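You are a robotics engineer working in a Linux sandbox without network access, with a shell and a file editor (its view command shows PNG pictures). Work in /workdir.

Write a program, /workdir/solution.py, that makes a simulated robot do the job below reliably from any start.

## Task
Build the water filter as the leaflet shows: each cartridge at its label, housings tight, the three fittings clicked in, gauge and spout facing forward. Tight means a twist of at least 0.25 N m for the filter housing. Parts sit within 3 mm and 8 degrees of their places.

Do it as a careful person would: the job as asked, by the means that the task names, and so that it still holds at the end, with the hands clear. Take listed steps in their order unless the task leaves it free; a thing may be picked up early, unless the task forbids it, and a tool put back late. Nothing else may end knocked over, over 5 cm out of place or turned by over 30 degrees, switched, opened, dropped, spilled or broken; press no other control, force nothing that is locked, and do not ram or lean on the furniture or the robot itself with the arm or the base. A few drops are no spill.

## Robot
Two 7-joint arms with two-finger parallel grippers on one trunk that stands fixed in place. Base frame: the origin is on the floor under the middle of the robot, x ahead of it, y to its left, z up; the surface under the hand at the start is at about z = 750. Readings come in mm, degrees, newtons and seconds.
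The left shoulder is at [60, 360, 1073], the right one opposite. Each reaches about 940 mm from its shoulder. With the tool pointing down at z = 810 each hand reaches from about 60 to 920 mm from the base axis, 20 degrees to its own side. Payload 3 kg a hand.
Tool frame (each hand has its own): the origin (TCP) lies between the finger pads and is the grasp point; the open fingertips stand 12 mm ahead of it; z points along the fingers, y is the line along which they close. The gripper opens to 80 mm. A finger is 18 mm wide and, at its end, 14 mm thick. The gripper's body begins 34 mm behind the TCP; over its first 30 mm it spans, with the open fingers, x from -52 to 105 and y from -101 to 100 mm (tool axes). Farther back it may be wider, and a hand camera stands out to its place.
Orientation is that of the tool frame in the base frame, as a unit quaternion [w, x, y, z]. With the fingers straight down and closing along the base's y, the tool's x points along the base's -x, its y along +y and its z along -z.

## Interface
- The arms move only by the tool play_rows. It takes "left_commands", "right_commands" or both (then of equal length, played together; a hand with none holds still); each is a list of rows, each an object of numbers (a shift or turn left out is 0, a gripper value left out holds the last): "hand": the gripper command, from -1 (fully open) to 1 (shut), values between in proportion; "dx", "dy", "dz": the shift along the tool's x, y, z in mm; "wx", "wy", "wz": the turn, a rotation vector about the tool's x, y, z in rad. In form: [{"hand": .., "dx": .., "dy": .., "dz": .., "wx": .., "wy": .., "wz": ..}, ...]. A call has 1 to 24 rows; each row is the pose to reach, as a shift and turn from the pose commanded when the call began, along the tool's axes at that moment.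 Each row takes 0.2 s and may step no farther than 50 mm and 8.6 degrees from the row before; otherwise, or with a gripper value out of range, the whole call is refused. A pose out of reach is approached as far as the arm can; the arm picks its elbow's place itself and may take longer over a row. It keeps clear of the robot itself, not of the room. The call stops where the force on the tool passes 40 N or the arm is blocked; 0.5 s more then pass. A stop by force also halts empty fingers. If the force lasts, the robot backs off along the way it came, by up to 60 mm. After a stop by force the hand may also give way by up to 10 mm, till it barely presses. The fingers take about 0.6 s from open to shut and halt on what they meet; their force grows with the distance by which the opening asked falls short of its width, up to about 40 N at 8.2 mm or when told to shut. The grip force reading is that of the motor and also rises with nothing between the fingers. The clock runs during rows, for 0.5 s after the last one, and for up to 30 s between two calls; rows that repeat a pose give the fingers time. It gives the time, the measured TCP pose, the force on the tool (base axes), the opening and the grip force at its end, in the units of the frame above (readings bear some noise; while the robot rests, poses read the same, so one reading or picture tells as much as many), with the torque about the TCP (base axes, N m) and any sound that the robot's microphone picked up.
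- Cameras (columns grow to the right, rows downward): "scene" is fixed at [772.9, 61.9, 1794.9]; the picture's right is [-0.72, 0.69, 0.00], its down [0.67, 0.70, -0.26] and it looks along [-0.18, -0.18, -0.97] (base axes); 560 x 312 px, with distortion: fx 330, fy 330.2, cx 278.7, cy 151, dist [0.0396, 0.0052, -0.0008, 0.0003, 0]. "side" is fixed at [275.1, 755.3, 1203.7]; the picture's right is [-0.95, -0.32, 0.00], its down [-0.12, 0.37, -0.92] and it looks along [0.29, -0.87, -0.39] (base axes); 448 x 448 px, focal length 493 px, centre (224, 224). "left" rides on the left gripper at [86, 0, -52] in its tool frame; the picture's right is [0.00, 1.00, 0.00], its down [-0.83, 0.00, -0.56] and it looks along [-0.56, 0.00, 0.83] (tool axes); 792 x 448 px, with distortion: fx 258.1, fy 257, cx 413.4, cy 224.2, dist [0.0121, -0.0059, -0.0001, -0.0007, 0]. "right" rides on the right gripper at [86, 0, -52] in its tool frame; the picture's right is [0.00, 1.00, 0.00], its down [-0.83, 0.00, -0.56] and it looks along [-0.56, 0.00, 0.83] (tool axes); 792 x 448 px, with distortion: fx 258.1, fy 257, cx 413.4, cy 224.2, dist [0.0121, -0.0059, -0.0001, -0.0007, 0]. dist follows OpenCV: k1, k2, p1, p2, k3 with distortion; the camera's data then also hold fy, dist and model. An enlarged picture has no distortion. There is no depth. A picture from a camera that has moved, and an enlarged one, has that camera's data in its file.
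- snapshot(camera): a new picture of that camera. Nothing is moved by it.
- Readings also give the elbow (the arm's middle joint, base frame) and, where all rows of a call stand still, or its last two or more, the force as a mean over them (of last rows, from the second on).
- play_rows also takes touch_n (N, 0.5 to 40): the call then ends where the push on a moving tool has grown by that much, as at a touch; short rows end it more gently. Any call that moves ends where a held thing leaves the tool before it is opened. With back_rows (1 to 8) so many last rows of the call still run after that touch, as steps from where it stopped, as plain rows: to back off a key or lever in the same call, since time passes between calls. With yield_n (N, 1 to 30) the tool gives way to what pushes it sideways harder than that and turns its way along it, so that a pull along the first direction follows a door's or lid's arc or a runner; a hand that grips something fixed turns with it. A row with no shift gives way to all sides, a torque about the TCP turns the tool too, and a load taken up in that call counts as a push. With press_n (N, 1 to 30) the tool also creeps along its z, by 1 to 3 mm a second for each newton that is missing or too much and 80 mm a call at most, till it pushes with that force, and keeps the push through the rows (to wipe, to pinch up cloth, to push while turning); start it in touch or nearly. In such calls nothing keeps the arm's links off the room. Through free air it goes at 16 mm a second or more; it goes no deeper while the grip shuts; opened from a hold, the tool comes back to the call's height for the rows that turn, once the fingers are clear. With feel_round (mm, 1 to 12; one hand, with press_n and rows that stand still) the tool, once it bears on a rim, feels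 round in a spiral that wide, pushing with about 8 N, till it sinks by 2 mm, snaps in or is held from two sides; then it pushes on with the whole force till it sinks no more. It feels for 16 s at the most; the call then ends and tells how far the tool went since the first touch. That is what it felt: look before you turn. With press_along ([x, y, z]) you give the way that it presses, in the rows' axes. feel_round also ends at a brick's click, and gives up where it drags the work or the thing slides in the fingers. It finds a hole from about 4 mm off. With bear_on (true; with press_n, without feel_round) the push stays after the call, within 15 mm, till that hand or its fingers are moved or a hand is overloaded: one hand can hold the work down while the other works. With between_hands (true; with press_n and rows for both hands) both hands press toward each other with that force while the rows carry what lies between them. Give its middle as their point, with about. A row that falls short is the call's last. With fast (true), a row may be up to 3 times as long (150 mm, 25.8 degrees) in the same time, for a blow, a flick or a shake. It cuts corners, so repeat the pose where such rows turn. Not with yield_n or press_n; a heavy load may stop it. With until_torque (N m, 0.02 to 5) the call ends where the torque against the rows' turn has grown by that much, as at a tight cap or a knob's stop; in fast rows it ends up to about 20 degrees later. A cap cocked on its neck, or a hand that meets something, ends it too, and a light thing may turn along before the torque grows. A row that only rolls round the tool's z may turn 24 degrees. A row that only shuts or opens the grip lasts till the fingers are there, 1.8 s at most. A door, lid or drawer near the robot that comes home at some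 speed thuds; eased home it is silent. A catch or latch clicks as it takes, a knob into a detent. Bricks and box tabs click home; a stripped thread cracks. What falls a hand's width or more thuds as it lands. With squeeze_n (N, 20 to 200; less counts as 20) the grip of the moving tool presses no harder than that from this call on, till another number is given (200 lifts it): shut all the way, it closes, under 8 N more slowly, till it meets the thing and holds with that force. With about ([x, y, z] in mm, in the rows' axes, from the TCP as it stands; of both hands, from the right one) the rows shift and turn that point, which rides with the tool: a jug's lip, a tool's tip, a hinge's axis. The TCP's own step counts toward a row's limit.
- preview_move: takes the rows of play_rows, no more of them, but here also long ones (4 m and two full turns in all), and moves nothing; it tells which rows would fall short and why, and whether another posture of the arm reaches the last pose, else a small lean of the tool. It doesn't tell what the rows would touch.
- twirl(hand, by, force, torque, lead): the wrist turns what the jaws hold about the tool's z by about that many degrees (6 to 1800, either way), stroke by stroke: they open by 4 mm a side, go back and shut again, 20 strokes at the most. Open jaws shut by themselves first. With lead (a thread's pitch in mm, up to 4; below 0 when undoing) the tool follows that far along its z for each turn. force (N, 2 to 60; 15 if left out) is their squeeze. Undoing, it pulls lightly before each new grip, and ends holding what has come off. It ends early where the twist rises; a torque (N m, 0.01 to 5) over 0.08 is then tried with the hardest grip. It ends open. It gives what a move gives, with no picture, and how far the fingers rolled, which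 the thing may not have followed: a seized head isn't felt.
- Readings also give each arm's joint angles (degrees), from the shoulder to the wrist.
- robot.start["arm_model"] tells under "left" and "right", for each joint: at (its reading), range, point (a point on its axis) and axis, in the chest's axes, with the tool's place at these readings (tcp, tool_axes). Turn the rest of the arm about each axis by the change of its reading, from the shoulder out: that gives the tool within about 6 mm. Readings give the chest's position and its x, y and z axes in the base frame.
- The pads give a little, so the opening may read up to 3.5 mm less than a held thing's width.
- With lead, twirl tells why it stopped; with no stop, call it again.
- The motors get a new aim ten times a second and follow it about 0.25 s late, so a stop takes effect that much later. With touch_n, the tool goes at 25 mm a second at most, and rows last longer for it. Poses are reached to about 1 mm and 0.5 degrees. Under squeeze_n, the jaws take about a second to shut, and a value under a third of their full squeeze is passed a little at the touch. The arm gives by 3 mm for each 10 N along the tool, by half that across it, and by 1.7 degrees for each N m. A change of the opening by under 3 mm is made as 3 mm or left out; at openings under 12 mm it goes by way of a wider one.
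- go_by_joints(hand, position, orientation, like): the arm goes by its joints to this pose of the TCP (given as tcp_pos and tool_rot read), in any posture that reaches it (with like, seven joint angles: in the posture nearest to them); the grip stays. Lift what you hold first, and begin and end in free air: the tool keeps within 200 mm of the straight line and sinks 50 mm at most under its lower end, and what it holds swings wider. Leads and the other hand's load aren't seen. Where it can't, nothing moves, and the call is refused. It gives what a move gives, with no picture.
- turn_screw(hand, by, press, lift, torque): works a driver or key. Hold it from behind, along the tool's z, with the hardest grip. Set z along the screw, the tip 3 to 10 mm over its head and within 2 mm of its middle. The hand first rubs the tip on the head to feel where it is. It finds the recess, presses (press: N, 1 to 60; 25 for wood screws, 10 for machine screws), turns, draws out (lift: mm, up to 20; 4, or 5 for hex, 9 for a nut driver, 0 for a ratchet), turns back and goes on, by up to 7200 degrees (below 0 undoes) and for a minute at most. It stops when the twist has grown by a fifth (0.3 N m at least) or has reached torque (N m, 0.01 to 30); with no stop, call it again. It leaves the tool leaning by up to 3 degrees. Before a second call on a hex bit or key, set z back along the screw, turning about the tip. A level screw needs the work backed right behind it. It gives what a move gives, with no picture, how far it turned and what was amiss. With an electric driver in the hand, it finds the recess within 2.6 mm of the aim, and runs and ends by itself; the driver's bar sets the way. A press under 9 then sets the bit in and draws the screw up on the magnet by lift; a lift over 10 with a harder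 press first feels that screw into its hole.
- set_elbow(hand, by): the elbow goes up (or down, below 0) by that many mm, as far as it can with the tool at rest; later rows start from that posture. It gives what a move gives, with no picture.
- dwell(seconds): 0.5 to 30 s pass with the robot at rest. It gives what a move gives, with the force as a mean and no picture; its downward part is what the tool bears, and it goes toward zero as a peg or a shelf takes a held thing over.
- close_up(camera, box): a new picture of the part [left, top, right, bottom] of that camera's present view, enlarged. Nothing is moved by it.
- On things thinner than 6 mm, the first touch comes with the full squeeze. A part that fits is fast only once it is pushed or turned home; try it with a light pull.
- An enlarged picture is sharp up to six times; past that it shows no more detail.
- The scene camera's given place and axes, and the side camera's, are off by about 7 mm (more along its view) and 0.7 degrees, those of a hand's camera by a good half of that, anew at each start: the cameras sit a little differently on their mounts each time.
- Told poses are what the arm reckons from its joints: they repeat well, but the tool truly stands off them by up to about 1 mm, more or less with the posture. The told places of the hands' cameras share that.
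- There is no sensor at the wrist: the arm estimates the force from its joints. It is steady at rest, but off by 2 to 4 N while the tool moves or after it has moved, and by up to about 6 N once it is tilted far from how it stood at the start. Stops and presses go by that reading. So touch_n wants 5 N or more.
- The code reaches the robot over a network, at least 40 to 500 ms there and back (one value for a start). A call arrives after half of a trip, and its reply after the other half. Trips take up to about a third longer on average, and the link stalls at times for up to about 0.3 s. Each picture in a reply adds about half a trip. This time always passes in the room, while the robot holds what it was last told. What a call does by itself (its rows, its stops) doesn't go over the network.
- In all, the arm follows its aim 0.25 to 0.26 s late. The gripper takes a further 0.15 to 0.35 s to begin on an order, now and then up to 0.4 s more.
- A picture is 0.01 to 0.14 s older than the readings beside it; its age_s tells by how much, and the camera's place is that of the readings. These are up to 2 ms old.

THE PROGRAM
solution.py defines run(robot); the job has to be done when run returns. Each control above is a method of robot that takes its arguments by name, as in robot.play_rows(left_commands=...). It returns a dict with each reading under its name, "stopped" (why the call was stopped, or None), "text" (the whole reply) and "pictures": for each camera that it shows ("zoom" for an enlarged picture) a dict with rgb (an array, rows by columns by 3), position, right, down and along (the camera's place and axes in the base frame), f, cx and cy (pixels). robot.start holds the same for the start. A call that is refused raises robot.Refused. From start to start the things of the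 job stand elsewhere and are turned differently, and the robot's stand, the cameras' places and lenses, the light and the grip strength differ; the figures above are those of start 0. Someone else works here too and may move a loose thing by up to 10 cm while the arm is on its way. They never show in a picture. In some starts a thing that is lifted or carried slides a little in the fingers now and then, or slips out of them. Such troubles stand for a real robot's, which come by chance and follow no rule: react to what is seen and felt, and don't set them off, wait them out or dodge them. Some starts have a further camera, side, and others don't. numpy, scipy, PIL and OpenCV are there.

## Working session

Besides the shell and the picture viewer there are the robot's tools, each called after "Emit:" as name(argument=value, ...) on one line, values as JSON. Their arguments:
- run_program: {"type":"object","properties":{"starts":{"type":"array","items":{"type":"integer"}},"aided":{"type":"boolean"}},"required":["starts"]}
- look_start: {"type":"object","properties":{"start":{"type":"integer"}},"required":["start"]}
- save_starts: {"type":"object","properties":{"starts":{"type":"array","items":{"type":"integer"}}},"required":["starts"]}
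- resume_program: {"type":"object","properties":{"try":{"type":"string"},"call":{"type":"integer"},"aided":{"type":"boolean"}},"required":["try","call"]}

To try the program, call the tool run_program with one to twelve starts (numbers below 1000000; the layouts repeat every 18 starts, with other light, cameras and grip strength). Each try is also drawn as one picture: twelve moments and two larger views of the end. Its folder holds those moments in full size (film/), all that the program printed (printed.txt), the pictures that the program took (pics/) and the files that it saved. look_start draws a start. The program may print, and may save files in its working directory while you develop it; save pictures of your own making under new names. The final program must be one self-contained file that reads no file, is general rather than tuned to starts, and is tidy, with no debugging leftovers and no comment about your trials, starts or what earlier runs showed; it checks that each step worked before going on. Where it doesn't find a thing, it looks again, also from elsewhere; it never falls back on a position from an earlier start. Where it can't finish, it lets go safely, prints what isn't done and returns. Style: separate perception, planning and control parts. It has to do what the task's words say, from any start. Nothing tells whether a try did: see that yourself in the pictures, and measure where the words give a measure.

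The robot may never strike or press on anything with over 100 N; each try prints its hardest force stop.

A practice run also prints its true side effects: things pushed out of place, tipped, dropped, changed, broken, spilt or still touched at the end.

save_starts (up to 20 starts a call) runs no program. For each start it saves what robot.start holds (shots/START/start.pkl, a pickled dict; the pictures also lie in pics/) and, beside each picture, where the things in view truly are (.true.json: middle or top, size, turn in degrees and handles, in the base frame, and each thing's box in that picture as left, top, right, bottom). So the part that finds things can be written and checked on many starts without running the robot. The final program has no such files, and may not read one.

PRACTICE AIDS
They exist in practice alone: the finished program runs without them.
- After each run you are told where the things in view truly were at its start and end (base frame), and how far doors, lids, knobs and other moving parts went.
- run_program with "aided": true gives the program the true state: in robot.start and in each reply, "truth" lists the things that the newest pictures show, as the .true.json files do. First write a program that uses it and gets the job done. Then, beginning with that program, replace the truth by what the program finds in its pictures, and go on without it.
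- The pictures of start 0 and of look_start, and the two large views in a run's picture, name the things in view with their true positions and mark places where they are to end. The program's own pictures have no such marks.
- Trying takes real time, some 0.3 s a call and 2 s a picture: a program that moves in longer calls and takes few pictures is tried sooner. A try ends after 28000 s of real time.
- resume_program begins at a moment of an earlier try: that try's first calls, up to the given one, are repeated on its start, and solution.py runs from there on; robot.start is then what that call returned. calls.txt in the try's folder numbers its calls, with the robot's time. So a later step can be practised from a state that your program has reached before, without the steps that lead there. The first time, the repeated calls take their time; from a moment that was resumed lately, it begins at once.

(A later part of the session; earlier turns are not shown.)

```bash
cd /workdir; cat src/40_plan.py
```

```text
# ======================================================================================
# Planning
# ======================================================================================

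SIDES = {"left": 1, "right": -1}
UPPER_ARM, FOREARM, FOREARM_SET, WRIST_LINK, HAND_LENGTH = 326.6, 392.8, 12.1, 88, 207
ROLL_MIDDLE, ROLL_RANGE = -45, 164  # of the last joint
RUN_UP = 25  # the last stretch of a reach, made along the fingers
MARGINS, CROWDING = (2, 4, 6, 10, 16, 24), np.array([np.inf, 9, 4, 2, 0.8, 0.25, 0])
REGRASP = 4

Posture = namedtuple("Posture", "wrist span swing bend roll")
Move = namedtuple("Move", "cost part side grasp pick drop target goal")
Stroke = namedtuple("Stroke", "cost side grasp start sweep")


@functools.cache
def hand_outline(opening):
    """Points on the hand (tool frame), and how much of a margin each one needs below itself."""
    fingers = [Block((-9, opening / 2 + set_back, low), (9, opening / 2 + set_back + 14, high), turn(Z, side))
               for side in (0, 180) for set_back, low, high in ((0, -9, 12), (6, -22, -12), (12, -34, -24))]
    body = [Block((-21, -102, -110), (21, 102, -35)), Block((-53, -15, -87), (-28, 15, -47)),
            Block((-16, -16, -15), (16, 16, 15), shift(96, 0, -70) @ turn(Y, -34)),
            Block((30, -12, -100), (80, 12, -80)), Block((-25, -95, -165), (25, -45, -120)),
            Rod(-110 * Z, -260 * Z, 47)]
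    fingers = np.vstack([solid.skin(14) for solid in fingers])
    body = np.vstack([solid.skin(13) for solid in body[:4]] + [solid.skin(24) for solid in body[4:]])
    return np.vstack([fingers, body]), np.r_[np.zeros(len(fingers)), np.full(len(body), 0.5)]


def part_outline(kind):
    return np.vstack([solid.skin(6) for solid in kind.shape.solids or [Rod(-2 * Z, 2 * Z, 28.5)]])


def spread(poses, points):
    """The points as carried by each of many poses."""
    return points @ poses[:, :3, :3].transpose(0, 2, 1) + place(poses)[:, None]


class Relief:
    """The heights of all solids as seen from above, widened by each of the margins."""
    CORNER, CELL, CELLS = np.array([250, -800]), 2, np.array([500, 800])

    def __init__(self, solids):
        top = np.full(self.CELLS, TABLE_HEIGHT, np.float32)
        points = np.vstack([solid.skin(2.5) for solid in solids])
        np.maximum.at(top, self.cells(points), points[:, 2])
        layers = []
        for cells in range(1, MARGINS[-1] // self.CELL + 1):
            top = cv2.dilate(top, cv2.getStructuringElement(cv2.MORPH_RECT if cells % 2 else cv2.MORPH_CROSS, (3, 3)))
            layers += [top] * (cells * self.CELL in MARGINS)
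        self.layers = layers

    def cells(self, points):
        index = np.clip(((points[..., :2] - self.CORNER) / self.CELL).astype(int), 0, self.CELLS - 1)
        return index[..., 0], index[..., 1]

    def crowding(self, clouds, below=0):
        """For each cloud of points, a cost that grows as its margin shrinks."""
        cells = self.cells(clouds)
        kept = sum((clouds[..., 2] - below * margin >= layer[cells]).all(-1)
                   for margin, layer in zip(MARGINS, self.layers))
        return CROWDING[kept]

    def depth(self, points, margin):
        """How far the points lie, at the most, under the top of anything within the margin."""
        return (self.layers[MARGINS.index(margin)][self.cells(points)] - points[..., 2]).max()


def posture(shoulder, tools):
    """How an arm stands, elbow up, at these tool poses.

    Span is the way from shoulder to wrist; swing, bend and roll are the wrist's three joints.
    """
    ahead, tool_x = tools[:, :3, 2], tools[:, :3, 0]
    flange, link = place(tools) - HAND_LENGTH * ahead, unit(place(tools) - shoulder)
    for _ in range(8):
        link = unit(link - dot(link, ahead)[:, None] * ahead)
        wrist = flange - WRIST_LINK * link
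        span, out = norm(wrist - shoulder, axis=1), unit((wrist - shoulder) * (1, 1, 0))
        at_wrist = np.arccos(np.clip((span ** 2 + FOREARM ** 2 - UPPER_ARM ** 2) / (2 * span * FOREARM), -1, 1))
        dip = (np.arcsin((shoulder[2] - wrist[:, 2]) / span) + at_wrist + math.radians(FOREARM_SET))[:, None]
        forearm, above = np.cos(dip) * out - np.sin(dip) * Z, np.sin(dip) * out + np.cos(dip) * Z
        sideways = dot(ahead, np.cross(Z, out))
        # Leaning straight outward, the wrist bends back a little rather than swing round.
        pull = forearm + 0.35 * np.exp(-(sideways[:, None] / 0.2) ** 2) * above
        link = link + 3 * (pull - dot(pull, ahead)[:, None] * ahead)
    link = unit(link)
    swing = np.degrees(np.arctan2(sideways, dot(pull - ahead, above)))
    roll = np.degrees(np.arctan2(dot(np.cross(link, tool_x), ahead), -dot(link, tool_x)))
    return Posture(wrist, span, swing, angle_between(forearm, ahead),
                   wrapped(np.sign(shoulder[1]) * roll, ROLL_MIDDLE))


def strain(shoulder, tools):
    """A cost for each tool pose that grows as the arm nears its limits."""
    arm = posture(shoulder, tools)
    spare = np.array([(UPPER_ARM + FOREARM - 10 - arm.span) / 25, (arm.span - 245) / 50,
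                      (125 - np.abs(arm.swing)) / 50, arm.bend / 30 + 0.1,
                      (ROLL_RANGE - 12 - np.abs(arm.roll - ROLL_MIDDLE)) / 45])
    across = np.maximum(-np.sign(shoulder[1]) * place(tools)[:, 1], 0) / 150
    cost = (2 * np.maximum(1 - spare, 0) ** 2).sum(0) + across ** 2 + np.abs(arm.roll) / 400
    return np.where((spare > 0).all(0), cost, np.inf)


def run_up(tool):
    return tool @ shift(0, 0, -RUN_UP)


def lean_and_yaw(tool):
    lean = tilt(-Z, tool[:3, 2])
    return rotation_vector(lean), heading(-(lean.T @ tool)[:3, 0])


def glide(shoulder, start, roll, end, stride):
    """Tool poses from start to end that turn the way round which the last joint, now at roll, allows."""
    states = []
    for tool, joint in ((start, roll), (end, posture(shoulder, end[None]).roll[0])):
        lean, yaw = lean_and_yaw(tool)
        yaw = wrapped(yaw, np.sign(shoulder[1]) * joint + heading(place(tool) - shoulder))
        states.append(np.r_[place(tool), np.degrees(lean), yaw])
    change = states[1] - states[0]
    count = math.ceil(max(norm(change[:3]) / stride, (norm(change[3:6]) + abs(change[6])) / 7.5, 1))
    return np.array([shift(state[:3]) @ turn(state[3:6], 1) @ turn(Z, state[6]) @ DOWN
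                     for state in np.linspace(*states, count + 1)])


def straight(start, end, stride):
    """Poses after start on the straight way to end."""
    step = untwist(end @ inverse(start), place(start))
    count = math.ceil(max(norm(step[:3]) / stride, math.degrees(norm(step[3:])) / 7.5, 1))
    return [twist(step * k / count, place(start)) @ start for k in range(1, count + 1)]


def lifted_clear(path, points, relief):
    """The path, raised as far as these points (tool frame) need to pass over everything."""
    grounded = spread(np.array([at_height(tool, 0) for tool in path]), points)
    height = min(relief.depth(grounded, margin) + 20 + 4 * (16 - margin) for margin in (2, 6, 16))
    return np.array([at_height(tool, max(height, tool[2, 3])) for tool in path])


def within_reach(shoulder, tool):
    """A pose to look from, drawn toward the shoulder if it has to be."""
    inward = unit((shoulder - place(tool)) * (1, 1, 0))
    nearer = np.array([shift(inward * way) @ tool for way in range(0, 300, 10)])
    return nearer[np.isfinite(strain(shoulder, nearer)).argmax()]


def route(shoulder, start, roll, end, points, relief, stride):
    """A way through free air from above one tool pose to above another."""
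    direct = lifted_clear(glide(shoulder, start, roll, end, stride), points, relief)
    if direct[:, 2, 3].max() <= max(1000, start[2, 3], end[2, 3]):
        return direct
    # Tall furniture is in the way: turn the hand nearer to the robot.
    halt = shoulder + (480, -shoulder[1] / 2, -130)
    legs = [start, shift(halt - place(start)) @ start, shift(halt - place(end)) @ end, end]
    rolls = [roll, *posture(shoulder, np.array(legs[1:3])).roll]
    detour = np.vstack([glide(shoulder, a, joint, b, stride) for a, joint, b in zip(legs, rolls, legs[1:])])
    return min(direct, lifted_clear(detour, points, relief), key=lambda path: path[:, 2, 3].max())


class Planner:
    """Chooses the hand, the grasp and any stops on the way that bring a part to its goal."""

    def __init__(self, shoulders):
        self.shoulders = shoulders
        self.shunned = []  # (side, tool pose) that proved not to work

    def tool_costs(self, side, tools):
        """What it costs an arm to stand at each tool pose and to come down to it."""
        shoulder = self.shoulders[side]
        cost = np.maximum(strain(shoulder, tools), strain(shoulder, shift(0, 0, 90) @ tools))
        for bad in (pose for shunned_side, pose in self.shunned if shunned_side == side):
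            alike = np.einsum("nij,ij->n", tools[:, :3, :3], bad[:3, :3]) > 1 + 2 * math.cos(math.radians(22))
            cost += 12 * (alike & (norm(place(tools) - place(bad), axis=1) < 15))
        return cost

    def rate(self, kind, pose, relief):
        """The cost of each hand and grasp for a part at a pose, and the tool poses that have it."""
        spins = np.array([pose @ turn(Z, spin) for spin in (range(0, 360, 10) if kind.round else [0])])
        tools = spins @ np.array([grasp.pose for grasp in kind.grasps])[:, None]
        lean = angle_between(tools[..., :3, 2], -Z)
        costs = np.full((len(SIDES), *lean.shape), np.inf)
        usable = (lean < 56) & (np.abs(tools[..., 2, 1]) < 0.4)
        if usable.any():
            for row, side in zip(costs, SIDES):
                row[usable] = self.tool_costs(side, tools[usable]) + (lean[usable] / 32) ** 2
        for number, grasp in enumerate(kind.grasps):
            usable = np.isfinite(costs[:, number]).any(0)
            if usable.any():
                here, (points, below) = tools[number, usable], hand_outline(grasp.opening)
                crowding = np.maximum(*(relief.crowding(spread(at, points), below) for at in (here, run_up(here))))
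                for row, side in zip(costs, SIDES):
                    wrists = posture(self.shoulders[side], here).wrist[:, None] + 60 * circle(16) - 55 * Z
                    row[number, usable] += np.maximum(crowding, relief.crowding(wrists, 0.5))
        return costs.min(2), tools[np.arange(len(kind.grasps)), costs.argmin(2)]

    @staticmethod
    def stops(part, bench, others, relief):
        """Free places to put a part down at, with their costs."""
        kind, outline = part.kind, part_outline(part.kind)
        spots = carry(bench.board, lattice(np.arange(-125, 126, 25), np.arange(-300, 301, 25), [0]))
        reach = circle(24) * np.array([0.2, 0.4, 0.6])[:, None, None] * (kind.size / 1.2 + 12)
        costs = relief.crowding(spots[:, None] + reach.reshape(-1, 3) + 0.1 * Z)
        costs += norm(spots - part.middle, axis=1) / 400
        options = []
        for _ in range(8):
            if costs.min() < 6:
                spot, cost = spots[costs.argmin()], costs.min()
                costs[norm(spots - spot, axis=1) < 70] = np.inf
                options += [(cost, bench.resting(kind, rest, spot, yaw))
                            for rest in kind.rests[kind.stem or kind is RINGS:]
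                            for yaw in ([0] if rest[2, 2] > 0.5 else range(0, 360, 30))]
        for spot in carry(bench.board, list(HOLDERS.values())) if kind.stem else ():
            if all(rod.distance(spot + np.outer((5, 15, 25), Z)).min() > 9 for other in others for rod in other.solids):
                poses = np.array([shift(spot) @ turn(Z, yaw) @ kind.rests[0]
                                  for yaw in ([0] if kind.round else range(0, 360, 30))])
                options += zip(relief.crowding(spread(poses, outline[outline[:, 2] > 20])), poses)
        return [(cost, pose) for cost, pose in options if np.isfinite(cost)]

    def next_move(self, part, goal, bench, others):
        """The first move of the cheapest way to the goal; its cost is infinite if there is none."""
        kind, target = part.kind, goal.pose(bench.base, goal.landing)
        solids = bench.solids(others)
        relief = Relief(solids)
        beside = Relief([solid for solid in solids
                         if isinstance(solid, Block) or norm((solid.start - place(target))[:2]) > 5])
        pick_costs, picks = self.rate(kind, part.pose, relief)
        onward, drops = self.rate(kind, target, beside)
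        slants = np.array([grasp.slant for grasp in kind.grasps])
        onward = onward + np.where(slants <= (45 if kind.stem else 30), slants / 12, np.inf)
        onward += norm(place(target) - part.middle) / 300
        targets = np.broadcast_to(target, drops.shape).copy()
        direct = np.ones(onward.shape, bool)
        if np.isfinite(pick_costs).any() and (pick_costs + onward).min() > 2 * REGRASP:
            stops = [(cost, pose, *self.rate(kind, pose, relief))
                     for cost, pose in self.stops(part, bench, others, relief)]
            for cost, pose, costs, tools in 3 * stops:
                by_stop = cost + REGRASP + costs + (costs + onward).min()
                better = by_stop < onward
                onward[better], drops[better], targets[better], direct[better] = by_stop[better], tools[better], pose, False
        best = np.unravel_index((pick_costs + onward).argmin(), onward.shape)
        return Move((pick_costs + onward)[best], part, list(SIDES)[best[0]], kind.grasps[best[1]],
                    picks[best], drops[best], targets[best], goal if direct[best] else None)

    def screw_stroke(self, housing, relief):
        """The hand and grasp with the best clockwise stroke round a housing on its thread."""
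        strokes, turns = [Stroke(np.inf, *[None] * 4)], np.arange(0, -720, -10)
        for side, grasp in itertools.product(SIDES, HOUSINGS.grasps):
            if grasp.slant <= 30:
                tools = np.array([housing @ turn(Z, angle) @ grasp.pose for angle in turns])
                points, below = hand_outline(grasp.opening - 4)
                costs = self.tool_costs(side, tools) + relief.crowding(spread(tools, points), below) / 4
                for first, sweep in itertools.product(range(36), range(4, 29)):
                    cost = costs[first:first + sweep + 1].max() + 36 / sweep + grasp.slant / 10
                    strokes.append(Stroke(cost, side, grasp, turn(Z, turns[first]) @ grasp.pose, 10 * sweep))
        return min(strokes, key=lambda stroke: stroke.cost)
```

```bash
cd /workdir; cat src/32_find.py
```

```text
def find_board(views):
    poses = [shift(700, 0, TABLE_HEIGHT + BOARD_THICKNESS) @ turn(Z, yaw) for yaw in range(-30, 31, 3)]
    return refit_board(views, scan(BOARD, poses, patch(270, 9), views, 7, stride=2)[0].pose)


def refit_board(views, rough):
    pose = refine(BOARD, rough, views, leeway((20, 20, 0.5), (0.1, 0.1, 3)), 0 * Z, (8, 6, 4, 3, 2, 1.5, 1)).pose
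    pose = at_height(level(pose), TABLE_HEIGHT + BOARD_THICKNESS)
    return Match(pose, support(BOARD, pose, views, 5)[0])


def find_base(views, board):
    poses = [board @ shift(40, 0, BASE_HEIGHT) @ turn(Z, yaw) for yaw in range(-45, 46, 3)]
    rough = scan(ROUGH_BASE, poses, patch(140, 5), views, 4, stride=3)[0].pose
    pose = refine(ROUGH_BASE, rough, views, leeway((10, 10, 1), (0.1, 0.1, 3)), 0 * Z, (3, 2, 1.5)).pose
    pose = at_height(level(pose), rough[2, 3])
    return Match(pose, support(ROUGH_BASE, pose, views, 2.5)[0])


def read_labels(views, base):
    """The cartridge that each seat's label asks for."""
    tones = []
    for label in LABELS:
        spots = [view.project(carry(base, label + patch(3, 3)))[0] for view in views]
        tones.append(np.median([view.tone(spot[None], 1)[0].mean(0)
                                for view, spot in zip(views, spots) if view.shows(spot).all()], 0))
    green = max(range(3), key=lambda seat: tones[seat] @ GREEN)
    black = max({0, 1, 2} - {green}, key=lambda seat: tones[seat] @ DARK)
    return [MINERAL if seat == green else CARBON if seat == black else SEDIMENT for seat in range(3)]


@dataclass
class Bench:
    """Where the board and the base lie."""
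    board: np.ndarray
    base: np.ndarray

    def surface(self, point):
        """The height of the top that lies under a point."""
        x, y, _ = carry(inverse(self.base), point)
        if abs(x + 15) < 58 and abs(y) < 160:
            return self.base[2, 3]
        x, y, _ = carry(inverse(self.board), point)
        return self.board[2, 3] - (0 if abs(x) < 170 and abs(y) < 350 else BOARD_THICKNESS)

    def solids(self, parts):
        return ([solid.at(self.board) for solid in FURNITURE] + [solid.at(self.base) for solid in BASE_SOLIDS]
                + [solid for part in parts for solid in part.solids])

    def resting(self, kind, rest, point, yaw):
        """The pose of a part in this rest, with its middle over the point."""
        over = point - carry(turn(Z, yaw) @ rest, kind.middle)
        return shift(over[0], over[1], self.surface(point)) @ turn(Z, yaw) @ rest

    def levelled(self, kind, pose):
        """The resting pose that comes nearest to a pose."""
        options = []
        for rest in kind.rests:
            axis = 2 if abs(rest[2, 2]) < 0.5 else 0
            yaw = heading(pose[:3, axis]) - heading(rest[:3, axis])
            options.append(self.resting(kind, rest, carry(pose, kind.middle), yaw))
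        return min(options, key=lambda other: apart(kind, pose, other))


def apart(kind, a, b):
    """How far two poses of a part differ, in mm."""
    marks = kind.middle + kind.size / 2 * np.array([Z, -Z] if kind.round else [Z, -Z, X])
    return norm(carry(a, marks) - carry(b, marks), axis=1).max()


def colour_peaks(kind, views, board, height, count):
    """The places at this height that have the part's colour in the pictures, the best first."""
    xs, ys = np.arange(-190, 331, 4), np.arange(-440, 401, 4)
    points = carry(board, lattice(xs, ys, [height])).reshape(len(xs), len(ys), 3)
    total, weight = np.zeros((2, len(xs), len(ys)))
    for view in views:
        pixels, scale = view.project(points)
        shown = view.shows(pixels) * scale
        colour = (view.tone(pixels, 1.5) @ kind.key).astype(np.float32)
        if kind is RINGS:
            hoop = (np.abs(norm(patch(32, 4), axis=1) - 26) < 3).reshape(17, 17)
            colour = cv2.filter2D(colour, -1, hoop / hoop.sum())
        total += shown * np.tanh(0.6 * (colour - cv2.GaussianBlur(colour, (0, 0), 14)))
        weight += shown
    merit = cv2.GaussianBlur(total / (weight + 0.2), (0, 0), 3 if kind.size > 70 else 1)
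    merit[np.ix_(xs > 190, ys < -20)] = 0  # the leaflet pictures the same parts
    peaks = []
    while len(peaks) < count and merit.max() > 0.08:
        best = points[np.unravel_index(merit.argmax(), merit.shape)]
        merit[norm(points - best, axis=-1) < 30] = 0
        peaks.append(best)
    return peaks


def guesses(kind, rest, spot, bench, views, blockers):
    """The likeliest poses of a part in one rest with its coloured spot near this one."""
    step = 10 if kind.size > 70 else 15
    yaws = [0] if kind.round and rest[2, 2] > 0.5 else range(0, 180 if kind in CARTRIDGES else 360, step)
    poses = [bench.resting(kind, rest, spot + carry(turn(Z, yaw) @ rest, kind.middle)
                           - carry(turn(Z, yaw) @ rest, kind.spot), yaw) for yaw in yaws]
    offsets, gap = (patch(20, 4), 3.5) if kind.size > 70 else (patch(9, 3), 2.2)
    nearest = sorted(views, key=lambda view: norm(view.eye - spot))[:3]
    return scan(kind.shape, poses, offsets, nearest, gap, blockers, stride=2)[:2]


def collar_first(pose, views):
    """A housing's pose, turned end for end if its far end is the bluer one."""
    hoop, lead = circle(36), 0
    for view in views:
        near = hoop[dot(hoop, unit(carry(inverse(pose), view.eye) * (1, 1, 0))) > 0.3]
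        bands = view.project(carry(pose, [27.5 * near + z * Z for z in (2, 6, 10, 93, 89, 85)]))[0]
        if view.shows(bands).mean() > 0.8:
            blueness = np.median(view.tone(bands, 1) @ PALE_BLUE, axis=1)
            side_on = norm(unit(carry(inverse(pose), view.eye) - HOUSINGS.middle)[:2])
            lead += (blueness[:3].max() - blueness[3:].max()) * side_on ** 4
    return pose if lead >= 0 else pose @ around(HOUSINGS.middle, turn(X, 180))


def settle(kind, pose, views, firmness, reaches, blockers):
    """Fit a part to the pictures, minding the poses that have nearly the same outline."""
    def fitted(start):
        return refine(kind.shape, start, views, firmness, kind.middle, reaches, blockers)

    best = fitted(pose)
    if kind is HOUSINGS and abs(pose[2, 2]) < 0.5:
        return fitted(collar_first(best.pose, views))
    return max(best, fitted(pose @ turn(Z, 180)), key=lambda match: match.score) if kind is GAUGE else best


def overlap(a, b):
    """Whether two parts would fill the same room."""
    if not (a.solids and b.solids):
        return norm(a.middle - b.middle) < 30
    cores = np.vstack([np.linspace(rod.start, rod.end, 7)[1:-1] for rod in a.solids])
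    radii = np.repeat([rod.radius for rod in a.solids], 5)
    return any((rod.distance(cores) < np.minimum(0.5 * radii, 5)).any() for rod in b.solids)


def find_parts(kind, views, bench, known, doubted=()):
    """All likely parts of a kind that are not among the known ones, the best first."""
    blockers = [solid for part in known if part.kind is not HOUSINGS for solid in part.solids]
    rough = []
    for rest in kind.rests:
        if kind.stem and rest[2, 2] > 0.5:
            for holder in HOLDERS.values():
                poses = [bench.board @ shift(holder) @ turn(Z, yaw) @ rest for yaw in range(0, 360, 10)]
                rough += scan(kind.shape, poses, patch(2, 2), views, 2.2, blockers)[:2]
        elif kind is not SPOUT or max(guess.score for guess in rough) < LIKELY:
            for spot in colour_peaks(kind, views, bench.board, carry(rest, kind.spot)[2], 3 * kind.count + 4):
                rough += guesses(kind, rest, spot, bench, views, blockers)
    starts = []
    for guess in sorted(rough, key=lambda match: -match.score):
        if len(starts) < 5 * kind.count + 3 and all(apart(kind, guess.pose, other) > 7 for other in starts):
            starts.append(guess.pose)
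    found = []
    for start in starts:
        close = sorted(views, key=lambda view: norm(view.eye - place(start)))[:3]
        pose = settle(kind, start, close, leeway((8, 8, 1), (1, 1, 10)), (4, 3, 2, 1.5, 1), blockers).pose
        doubt = 0.2 * any(other.kind is kind and apart(kind, pose, other.pose) < 10 for other in doubted)
        found.append(Part(kind, pose, support(kind.shape, pose, close, 1.5, blockers=blockers)[0] - doubt))
    parts = []
    for part in sorted(found, key=lambda part: -part.score):
        if part.score > LIKELY and not any(overlap(part, other) or overlap(other, part) for other in known + parts):
            parts.append(part)
    return parts


def look_closely(part, views, bench, blockers):
    """The pose of a loose part that lies within some mm of where it is believed to be."""
    kind, rested = part.kind, bench.levelled(part.kind, part.pose)
    yaws = [0] if kind.round and part.upright else (0, -6, 6, -12, 12)
    poses = [around(carry(rested, kind.middle), turn(Z, yaw)) @ rested for yaw in yaws]
    rough = scan(kind.shape, poses, patch(10, 2), views, 1.6, blockers)[0].pose
    best = settle(kind, rough, views, leeway((5, 5, 0.15), (0.3, 0.3, 8)), (2, 1.5, 1, 0.7, 0.5), blockers)
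    for start in (best.pose, scan(kind.shape, [part.pose], patch(10, 2), views, 1.6, blockers)[0].pose):
        askew = refine(kind.shape, start, views, leeway((5, 5, 1), 6), kind.middle,
                       (3, 2, 1.5, 1, 0.7, 0.5), blockers)
        if askew.score > best.score + 0.07:
            best = askew
    return Part(kind, *best)


def assembly(goals):
    """The base with the parts that are on it; rings may lie off centre and are left out."""
    shape = Shape().add(BASE, SAME)
    for goal in goals:
        if goal.kind not in (RINGS, SPOUT):
            shape.add(goal.kind.shape, goal.pose(SAME, goal.home))
    return shape


def locate(shape, pose, pivot, view, blockers, yaw_leeway):
    """The pose of a thing that stands level within a centimetre of where it is believed to be."""
    rough = scan(shape, [pose], patch(10.5, 1.5), [view], 1.2, blockers)[0].pose
    return refine(shape, rough, [view], leeway((3, 3, 0.15), (0.05, 0.05, yaw_leeway)), pivot,
                  (1.5, 1, 0.7, 0.5, 0.4), blockers)


def likeliest(shape, fits, view, blockers=()):
    """The fit that the most edges bear out; the first is the expected one and gets a head start."""
    counts = [view.shows(view.project(shape.edges(fit.pose, view.eye, [*blockers, *view.blockers]).points)[0]).sum()
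              for fit in fits]
    merits = [fit.score * count / max(*counts, 1) for fit, count in zip(fits, counts)]
    merits[0] += 0.05
    return fits[np.argmax(merits)]


def look_at_held(kind, hold, view):
    """A held part's pose in the tool frame; it may have slid or swung between the pads."""
    tool = view.tool
    swings = [tool @ turn(Y, angle) @ hold for angle in (0, -8, 8, -16, 16)]
    slides = lattice(spaced(-9, 9, 1.5), [0], spaced(-6, 15, 1.5)) @ tool[:3, :3].T
    firmness = leeway((1, 0.25, 1), (0.6, 2, 1 if kind.round else 0.6), tool)
    starts = [tool @ hold] + [rough.pose for rough in scan(kind.shape, swings, slides, [view], 1.3)[:3]]
    best = likeliest(kind.shape, [refine(kind.shape, start, [view], firmness, place(inverse(hold)),
                                         (1.5, 1, 0.7, 0.5, 0.4)) for start in starts], view)
    return Match(inverse(tool) @ best.pose, best.score)


def look_at_seated(kind, home, view, blockers):
    """The pose of a part that should be at home, but may have stuck higher up or askew."""
    leans = [SAME] + [turn(axis, 10) for axis in circle(8)]
    rough = scan(kind.shape, [home @ lean for lean in leans], np.outer(spaced(0, 18, 1.5), Z), [view], 1.3, blockers)
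    fits = [refine(kind.shape, start, [view], leeway((1.5, 1.5, 1), 3), kind.middle, (2, 1.5, 1, 0.7, 0.5), blockers)
            for start in (home, rough[0].pose)]
    return likeliest(kind.shape, fits, view, blockers)
```

```bash
cd /workdir; cat src/30_edges.py; cat dev/build.py dev/wrap.py dev/ed.py
```

```text
# ======================================================================================
# Perception
# ======================================================================================

Match = namedtuple("Match", "pose score")
LIKELY = 0.3  # the least score of a thing that is really there


class View:
    """A picture without distortion, as log colours, with the pose of its camera."""

    def __init__(self, picture, tool, mount_error=SAME, blockers=()):
        rgb, self.focal = picture["rgb"], picture["f"]
        self.centre = np.array([picture["cx"], picture["cy"]]) - 0.5
        if picture.get("dist") is not None:
            ideal = np.array([[self.focal, 0, self.centre[0]], [0, self.focal, self.centre[1]], Z])
            lens = ideal.copy()
            lens[1, 1] = picture.get("fy", self.focal)
            rgb = cv2.undistort(rgb, lens, np.asarray(picture["dist"], float), None, ideal)
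        rgb = rgb.astype(np.float32) + 1
        sparse = np.log(rgb[::6, ::6]).reshape(-1, 3)
        grey = np.median(sparse - sparse.mean(1, keepdims=True), 0) + np.median(sparse)
        self.tones = {0: np.log(rgb * np.exp(-grey).astype(np.float32) + 0.12)}
        self.size = np.array(rgb.shape[1::-1])
        axes = np.array([picture["right"], picture["down"], picture["along"]]).T
        told = shift(picture["position"])
        told[:3, :3] = Rotation.from_matrix(axes).as_matrix()
        self.tool, self.mount, self.blockers = tool, inverse(tool) @ told, list(blockers)
        self.remount(mount_error)

    def remount(self, mount_error):
        self.camera = self.tool @ mount_error @ self.mount
        self.eye = place(self.camera)

    def project(self, points):
        """The pixels of points, and the picture's scale there in pixels per mm."""
        local = (points - self.eye) @ self.camera[:3, :3]
        scale = self.focal / np.maximum(local[..., 2], 10)
        return local[..., :2] * scale[..., None] + self.centre, scale

    def shows(self, pixels, border=4):
        return ((pixels > border) & (pixels < self.size - 1 - border)).all(-1)

    def tone(self, pixels, blur):
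        level = 1.5 ** round(math.log(max(blur, 0.7), 1.5))
        if level not in self.tones:
            self.tones[level] = cv2.GaussianBlur(self.tones[0], (0, 0), level)
        return cv2.remap(self.tones[level], pixels.astype(np.float32), None, cv2.INTER_LINEAR,
                         borderMode=cv2.BORDER_REPLICATE)

    def normals(self, edges):
        """Pixels, scales and inward normals of edges in this picture."""
        pixels, scale = self.project(edges.points)
        along = unit(self.project(edges.points + 0.1 * edges.tangents)[0] - pixels)
        normal = along[:, ::-1] * (1, -1)
        inward = self.project(edges.points + 0.1 * edges.inwards)[0] - pixels
        return pixels, scale, normal * np.sign((normal * inward).sum(1, keepdims=True))


def contrast(shape, inside, outside, beyond, keys):
    """How much the colours across edges look as their keys expect.

    Chrome is full of edges, so its outline is the last one before a calm ground.
    """
    stands_out = 5 * norm(inside - outside, axis=-1)
    if shape.chrome:
        stands_out /= 1 + (norm(outside - beyond, axis=-1) / 0.15) ** 2
    return np.where(keys.any(-1), dot(inside - outside, keys), stands_out)


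def support(shape, pose, views, gap, offsets=np.zeros((1, 3)), blockers=(), stride=1):
    """For each offset of the pose, how well (-1 to 1) the edges are borne out within gap mm."""
    total, count = np.zeros(len(offsets)), np.zeros(len(offsets))
    for view in views:
        edges = shape.edges(pose, view.eye, [*blockers, *view.blockers])
        edges = Edges(*(column[::stride] for column in edges))
        if not len(edges.points):
            continue
        _, scale, normal = view.normals(edges)
        pixels = view.project(edges.points + offsets[:, None])[0]
        step = np.maximum(gap * scale, 1.3)
        across, blur = normal * step[:, None], 0.45 * np.median(step)
        tones = [view.tone(pixels + k * across, blur) for k in (1, -1, -3)]
        shown = view.shows(pixels)
        total += (np.tanh(contrast(shape, *tones, edges.keys)) * shown).sum(1)
        count += shown.sum(1)
    return total / np.maximum(count, 25 / stride)


def scan(shape, poses, offsets, views, gap, blockers=(), stride=1):
    """Each pose at its best offset, the best first."""
    found = []
    for pose in poses:
        scores = support(shape, pose, views, gap, offsets, blockers, stride)
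        found.append(Match(shift(offsets[scores.argmax()]) @ pose, scores.max()))
    return sorted(found, key=lambda match: -match.score)


def edge_equations(shape, pose, view, reach, pivot, blockers=()):
    """Seek each edge within about reach mm: rows @ twist = misses, with their weights."""
    edges = shape.edges(pose, view.eye, [*blockers, *view.blockers])
    pixels, scale, normal = view.normals(edges)
    shown = view.shows(pixels)
    if not shown.any():
        return np.zeros((0, 6)), np.zeros(0), np.zeros(0)
    points, keys, pixels, scale, normal = (
        a[shown] for a in (edges.points, edges.keys, pixels, scale, normal))
    spread = max(reach * np.median(scale), 1.0)
    pitch = max(spread / 5, 1.0)
    span, ground = int(2.5 * spread / pitch) + 4, max(3, round(1.3 * np.median(scale) / pitch))
    ticks = np.arange(-span - ground, span + 1) * pitch
    line = pixels[:, None] + ticks[:, None] * normal[:, None]
    aside = (normal[:, ::-1] * (1, -1) * np.maximum(0.7 * scale, 1)[:, None])[:, None]
    profile = sum(view.tone(line + k * aside, pitch) for k in (-1, 0, 1)) / 3
    response = contrast(shape, profile[:, ground + 4:], profile[:, ground:-4], profile[:, :-ground - 4], keys[:, None])
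    before, here, after = response[:, :-2], response[:, 1:-1], response[:, 2:]
    peak = (here >= before) & (here > after) & (here > 0)
    where = ticks[ground + 3:-3] + peak * pitch * (before - after) / np.minimum(2 * (before + after) - 4 * here, -1e-6)
    merit = peak * np.tanh(np.maximum(here, 0)) ** 1.5 * np.exp(-0.5 * (where / spread) ** 2)
    best = np.arange(len(points)), merit.argmax(1)
    depthwise = ((pixels - view.centre) * normal).sum(1) / view.focal
    pull = np.c_[normal, -depthwise] @ view.camera[:3, :3].T
    weights = merit[best] / (merit[best] + 0.15) / (0.25 ** 2 + (0.5 / scale) ** 2)
    return np.c_[pull, np.cross(points - pivot, pull)], where[best] / scale, weights


def robust_solution(rows, misses, weights, firmness, drift, reach):
    """Least squares that discount outliers, with a prior of this firmness on step + drift."""
    step = np.zeros(rows.shape[1])
    for _ in range(4):
        kept = weights / (1 + ((misses - rows @ step) / (0.7 * reach)) ** 2)
        step = np.linalg.solve(rows.T @ (rows * kept[:, None]) + firmness,
                               rows.T @ (misses * kept) - firmness @ drift)
    return step


def leeway(millimetres, degrees, frame=SAME):
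    """The firmness of a pose that is known to so many mm and degrees along the frame's axes."""
    sigma = np.r_[np.broadcast_to(millimetres, 3), np.radians(np.broadcast_to(degrees, 3))]
    axes = np.kron(np.eye(2), frame[:3, :3])
    return axes @ np.diag(1 / sigma ** 2) @ axes.T


def refine(shape, pose, views, firmness, pivot, reaches, blockers=(), anchor=None):
    """Fit the shape to the pictures, starting at pose and held loosely to anchor."""
    anchor = pose if anchor is None else anchor
    pivot = carry(anchor, pivot)
    for reach in reaches:
        found = [edge_equations(shape, pose, view, reach, pivot, blockers) for view in views]
        rows, misses, weights = map(np.concatenate, zip(*found))
        drift = untwist(pose @ inverse(anchor), pivot)
        pose = twist(robust_solution(rows, misses, weights, firmness, drift, reach), pivot) @ pose
    return Match(pose, support(shape, pose, views, 0.8, blockers=blockers)[0])


def twist_map(frame, pivot):
    """The matrix that turns a twist about a frame's origin, in its axes, into one about pivot."""
    axes = frame[:3, :3]
    return np.block([[axes, np.cross(axes.T, pivot - place(frame)).T], [np.zeros((3, 3)), axes]])


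def calibrate(groups, base):
    """The error of a hand camera's mount and the base's pose, from pictures of the base.

    Within a group only the hand rolls, so its pictures share the arm's small error of place.
    """
    views = [(index, view) for index, group in enumerate(groups) for view in group]
    seen = []
    for _, view in views:
        rough = base
        for reach, step in ((18, 3), (3, 1.5)):
            rough = scan(ROUGH_BASE, [rough], lattice(*[spaced(-reach, reach, step)] * 3), [view], step, stride=2)[0].pose
        seen.append(refine(BASE, rough, [view], leeway(4, 1), 0 * Z, (2, 2, 1.4, 1, 0.7)).pose)
    pivot, state = place(base), np.zeros(12 + 6 * len(groups))
    firmness = np.diag(np.concatenate([
        np.diag(leeway((30, 30, 0.5), (0.1, 0.1, 5))), np.diag(leeway(4, 0.6)),
        *[np.diag(leeway(0.4, 0.04))] * len(groups)]))
    for reach in (0.7, 0.5, 0.35, 0.35):
        equations = []
        for number, (index, view) in enumerate(views):
            rows, misses, weights = edge_equations(BASE, seen[number], view, reach, pivot)
            chain = np.zeros((6, len(state)))
            chain[:, :6] = chain[:, 12 + 6 * index:18 + 6 * index] = np.eye(6)
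            chain[:, 6:12] = -twist_map(view.tool, pivot)
            misses = misses + rows @ untwist(seen[number] @ inverse(base), pivot)
            equations.append((rows @ chain, misses, weights, chain))
        rows, misses, weights, _ = (np.concatenate(column) for column in zip(*equations))
        for tolerance in (20, 3, 1, reach):
            state += robust_solution(rows, misses - rows @ state, weights, firmness, state, tolerance)
        seen = [twist(chain @ state, pivot) @ base for *_, chain in equations]
    score = np.median([support(BASE, pose, [view], 0.8)[0] for pose, (_, view) in zip(seen, views)])
    return twist(state[6:12], 0 * Z), Match(twist(state[:6], pivot) @ base, score)

"""build.py [final] [resume=RUN:CALL] [stop=EXPR] [quiet] [extra=FILE]"""
import sys,glob,pickle,zlib,base64
o=dict((a.split('=',1)+[''])[:2] for a in sys.argv[1:])
src=''.join(open(f).read() for f in sorted(glob.glob('/workdir/src/*.py')))
if 'final' not in o:
    res=st=None;n0=0
    if 'resume' in o:
        r,n=o['resume'].split(':');n0=int(n);T=pickle.load(open(glob.glob(f'/workdir/runs/{r}*/tape.pkl')[0],'rb'))
        n0=max(k for k in T['states'] if k<=n0);print('resume at',n0)
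        enc=lambda b:base64.b64encode(zlib.compress(b)).decode()
        res=enc(T['states'][n0]);st=enc(pickle.dumps({'arm_model':T['start']['arm_model']}))
    src+=f"\n_RESUME={res!r}\n_START={st!r}\n_N0={n0}\n_VERBOSE={'quiet' not in o}\n_STOP={'lambda job: '+o['stop'] if 'stop' in o else None}\n"
    if 'extra' in o: src+=open(o['extra']).read()
    src+="_JOB_TRACE='find_bench calibrate overview take_stock survey sight_base choose_move in_reach aim pick_up sight_target set_down let_go carry_out press_ring tighten is_home make_safe park inspect put_back seat reseat fasten click_in rescue'.split()\n"
    src+="_FN_TRACE='find_board find_base refit_board calibrate find_parts look_closely locate look_at_held look_at_seated'.split()\n"
    src+=open('/workdir/dev/wrap.py').read()
compile(src,'solution.py','exec')
open(o.get('out','/workdir/solution.py'),'w').write(src)


# ---- DEV WRAPPER ----
import pickle as _pk, io as _io, base64 as _b64, time as _time, traceback as _tb, zlib as _zl
np.set_printoptions(precision=2, suppress=True, linewidth=220)
_L = []; _D = [0]
_KEEP = {k.name: k for k in KINDS}
def _log(*a): _L.append('  ' * _D[0] + ' '.join(str(x) for x in a))
def _p(T):
    return f"[{T[0,3]:.1f} {T[1,3]:.1f} {T[2,3]:.1f} z{np.round(T[:3,2],3).tolist()} yaw{heading(T[:3,0]):.1f}]"
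def _s(v):
    if isinstance(v, np.ndarray) and v.shape == (4, 4): return _p(v)
    if isinstance(v, Match): return f"{_p(v.pose)} s{v.score:.2f}"
    if isinstance(v, Part): return f"{v.kind.name}{np.round(v.middle,1).tolist()} z{np.round(v.pose[:3,2],2).tolist()} yaw{heading(v.pose[:3,0]):.0f} s{v.score:.2f}"
    if isinstance(v, Move): return f"Move({_s(v.part)} {v.side} cost{v.cost:.1f} slant{v.grasp.slant} w{v.grasp.width} pick{_p(v.pick)} drop{_p(v.drop)} {'GOAL' if v.goal else 'stop'})"
    if isinstance(v, Stroke): return f"Stroke({v.side} cost{v.cost:.1f} slant{v.grasp and v.grasp.slant} sweep{v.sweep})"
    if isinstance(v, Arm): return v.side
    if isinstance(v, Kind): return v.name
    if isinstance(v, (float, np.floating)): return f"{v:.2f}"
    if isinstance(v, (bool, np.bool_, int, type(None))): return str(v)
    if isinstance(v, tuple) and len(v) == 2: return '(' + ', '.join(map(_s, v)) + ')'
    if isinstance(v, list) and v and isinstance(v[0], Part): return ''.join('\n' + '  ' * _D[0] + '      ' + _s(x) for x in v)
    return type(v).__name__
class _Rec:
    def __init__(s, robot):
        s.robot, s.start, s.Refused, s.n, s.t, s.tape, s.truth, s.pics = robot, robot.start, robot.Refused, 0, 0, [], {}, 0
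    def __getattr__(s, name):
        def call(**k):
            try: r = getattr(s.robot, name)(**k)
            except s.Refused as e:
                _log(f"#{s.n}+ {name} REFUSED {e}"); s.tape.append((name, k, str(e))); raise
            s.n += 1; s.t = r.get('t', s.t)
            keep = {a: b for a, b in r.items() if a != 'pictures'}
            keep['text'] = keep['text'].split('truth')[0][:1500]
            keep['pictures'] = {c: dict(p, rgb=cv2.imencode('.png', p['rgb'])[1]) for c, p in (r.get('pictures') or {}).items()}
            s.tape.append((name, k, keep))
            if r.get('truth') and r.get('pictures'): s.truth = r['truth']
            side = 'left' if 'left_commands' in k else 'right' if 'right_commands' in k else None
            if name == 'play_rows':
                rows = k[side + '_commands']; o = {a: b for a, b in k.items() if 'commands' not in a}
                last = ' '.join(f"{a}{b:.2f}" for a, b in rows[-1].items() if abs(b) > .004 or a == 'hand')
                heard = [x for x in r['text'].split('\n') if 'heard' in x or 'reach' in x or 'felt' in x or 'feel' in x]
                _log(f"#{s.n} t{s.t:.0f} {side[0]} {len(rows)}r {last} {o or ''} -> {r[side+'_tcp_pos']} F{r[side+'_ft_force']} T{r[side+'_ft_torque']} w{r[side+'_grip_width']}", ('STOP ' + r['stopped'][:40]) if r['stopped'] else '', *[h[:200] for h in heard])
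            elif r.get('pictures'):
                s.pics += 1; _log(f"#{s.n} {name} pic{s.pics} {k}")
            else: _log(f"#{s.n} {name} {keep['text'][:200]!r}")
            return r
        return call
def _true(part):
    name = {'cap': 'end cap'}.get(part.kind.name, part.kind.name)
    c = [t for t in _R.truth if name in t['name'] and 'centre' in t]
    if not c: return ''
    t = min(c, key=lambda t: norm(part.middle - t['centre']))
    return f" | true {t['centre']} err {part.middle - t['centre']}"
_FITS = []; _GRAB = ('look_closely', 'look_at_held', 'look_at_seated', 'locate')
def _lite(v):
    if isinstance(v, View): return ('view', v._id, v.tool, v.camera, [tuple(b) for b in v.blockers])
    if isinstance(v, Kind): return ('kind', v.name)
    if isinstance(v, Part): return ('part', v.kind.name, v.pose.copy(), v.score)
    if isinstance(v, Rod): return ('rod', *v)
    if isinstance(v, Match): return ('match', *v)
    if isinstance(v, Bench): return ('bench', v.board, v.base)
    if isinstance(v, Shape): return ('shape', v.clear, v.chrome, v.fixed.astype('f4'), v.round.astype('f4'), [tuple(b) for b in v.solids])
    if isinstance(v, (list, tuple)): return [_lite(x) for x in v]
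    return v
_vinit = View.__init__
def _vinit2(s, *a, **k):
    _vinit(s, *a, **k); s._id = len(_R.tape) - 1
View.__init__ = _vinit2
def _trace(owner, name):
    f = getattr(owner, name) if owner else globals()[name]
    def g(*a, **k):
        args = a[1:] if owner else a
        _log(f"{name}({', '.join(_s(x) for x in args if not isinstance(x, (list, View, Shape, Bench, Relief)))})"); _D[0] += 1; t0 = _time.process_time()
        try: r = f(*a, **k)
        finally: _D[0] -= 1
        dt = _time.process_time() - t0
        if not owner and name in _GRAB: _FITS.append(dict(name=name, n=_R.n, args=_lite(a), result=_lite(r), truth=_R.truth))
        if r is not None or dt > 2: _log(f"  = {_s(r)}" + (_true(r) if isinstance(r, Part) else '') + (f" cpu{dt:.0f}" if dt > 2 else ''))
        return r
    if owner: setattr(owner, name, g)
    else: globals()[name] = g
class _P(_pk.Pickler):
    def persistent_id(s, o): return o.name if isinstance(o, Kind) else None
class _U(_pk.Unpickler):
    def persistent_load(s, i): return _KEEP[i]
def _plain(v):
    if isinstance(v, (Part, Goal, Bench)): return ('@', type(v).__name__, id(v), {a: _plain(b) for a, b in vars(v).items()})
    if isinstance(v, (list, tuple)): return type(v)(map(_plain, v)) if type(v) in (list, tuple) else None
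    if isinstance(v, dict): return {a: _plain(b) for a, b in v.items()}
    return v
def _unplain(v, memo):
    if isinstance(v, tuple) and v and isinstance(v[0], str) and v[0] == '@':
        if v[2] not in memo: memo[v[2]] = globals()[v[1]](**{a: _unplain(b, memo) for a, b in v[3].items()})
        return memo[v[2]]
    if isinstance(v, (list, tuple)): return type(v)(_unplain(x, memo) for x in v)
    if isinstance(v, dict): return {a: _unplain(b, memo) for a, b in v.items()}
    return v
_STATES = {}
def _dump(job):
    st = dict(job={a: _plain(b) for a, b in vars(job).items() if a not in ('robot', 'arms', 'planner', 'load')},
              mounts={s: a.mount_error for s, a in job.arms.items()}, shunned=list(job.planner.shunned))
    f = _io.BytesIO(); _P(f).dump(st); _STATES[_R.n] = f.getvalue()
for _o, _names in ((Job, _JOB_TRACE), (None, _FN_TRACE), (Planner, ['screw_stroke']), (Arm, ['push_home', 'feel_round'])):
    for _n in _names:
        if hasattr(_o, _n) or _n in globals(): _trace(_o, _n)
_choose, _carry, _prepare, _run = Job.choose_move, Job.carry_out, Job.prepare, run
def _choose2(job, *a):
    _dump(job); _log(f"STATE {_R.n}")
    if _STOP and _STOP(job): raise KeyboardInterrupt
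    return _choose(job, *a)
def _carry2(job, move):
    n, t = max(_STATES), _R.t
    try: return _carry(job, move)
    finally:
        if _VERBOSE: print(f"#{n} t{t:.0f} {move.part.kind.name} {move.side[0]} sl{move.grasp.slant} c{move.cost:.1f} {'goal' if move.goal else 'stop'} -> {len(job.built)}")
def _prepare2(job):
    if not _RESUME: return _prepare(job)
    st = _U(_io.BytesIO(_zl.decompress(_b64.b64decode(_RESUME)))).load()
    vars(job).update(_unplain(st['job'], {})); job.planner.shunned = st['shunned']
    for s, m in st['mounts'].items(): job.arms[s].mount_error = m
Job.choose_move, Job.carry_out, Job.prepare = _choose2, _carry2, _prepare2
_print = print
def print(*a):
    _log('PRINT', *a); _print(*a)
def run(robot):
    global _R
    _R = _Rec(robot)
    if _RESUME:
        st = _pk.loads(_zl.decompress(_b64.b64decode(_START)))
        _R.start = dict(robot.start); _R.start['arm_model'] = st['arm_model']
        _R.start.update(robot.play_rows(left_commands=[{'dz': 0}])); _R.n = _N0 + 1
        _R.start['pictures'] = {s: robot.snapshot(camera=s)['pictures'][s] for s in SIDES}; _R.n += 2; _R.t = _R.start['t']
    try: _run(_R)
    except KeyboardInterrupt: print('dev stop')
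    except Exception: print(_tb.format_exc()[-1500:])
    finally:
        _print(f"calls {_R.n} pics {_R.pics} t {_R.t:.0f} cpu {_time.process_time():.0f}")
        open('log.txt', 'w').write('\n'.join(_L))
        _pk.dump(dict(start=dict(_R.start), tape=_R.tape, states=_STATES, fits=_FITS, resume=_RESUME, n0=_N0), open('tape.pkl', 'wb'))
def ed(f,*pairs):
    p='/workdir/src/'+f;s=open(p).read()
    for a,b in zip(pairs[::2],pairs[1::2]):
        assert s.count(a)==1,(f,s.count(a),a[:80]);s=s.replace(a,b)
    open(p,'w').write(s)
def fn(f,name,new):
    """replace a def (function or method) by name"""
    import re
    p='/workdir/src/'+f;s=open(p).read()
    m=list(re.finditer(rf'^( *)def {name}\(',s,re.M));assert len(m)==1,(name,len(m));m=m[0]
    e=re.search(rf'\n+(?= {{0,{len(m[1])}}}[^ \n)])|\n*\Z',s[m.end():])
    open(p,'w').write(s[:m.start()]+new.strip('\n')+s[m.end()+e.start():] if new else s[:m.start()]+s[m.end()+e.end():])
```

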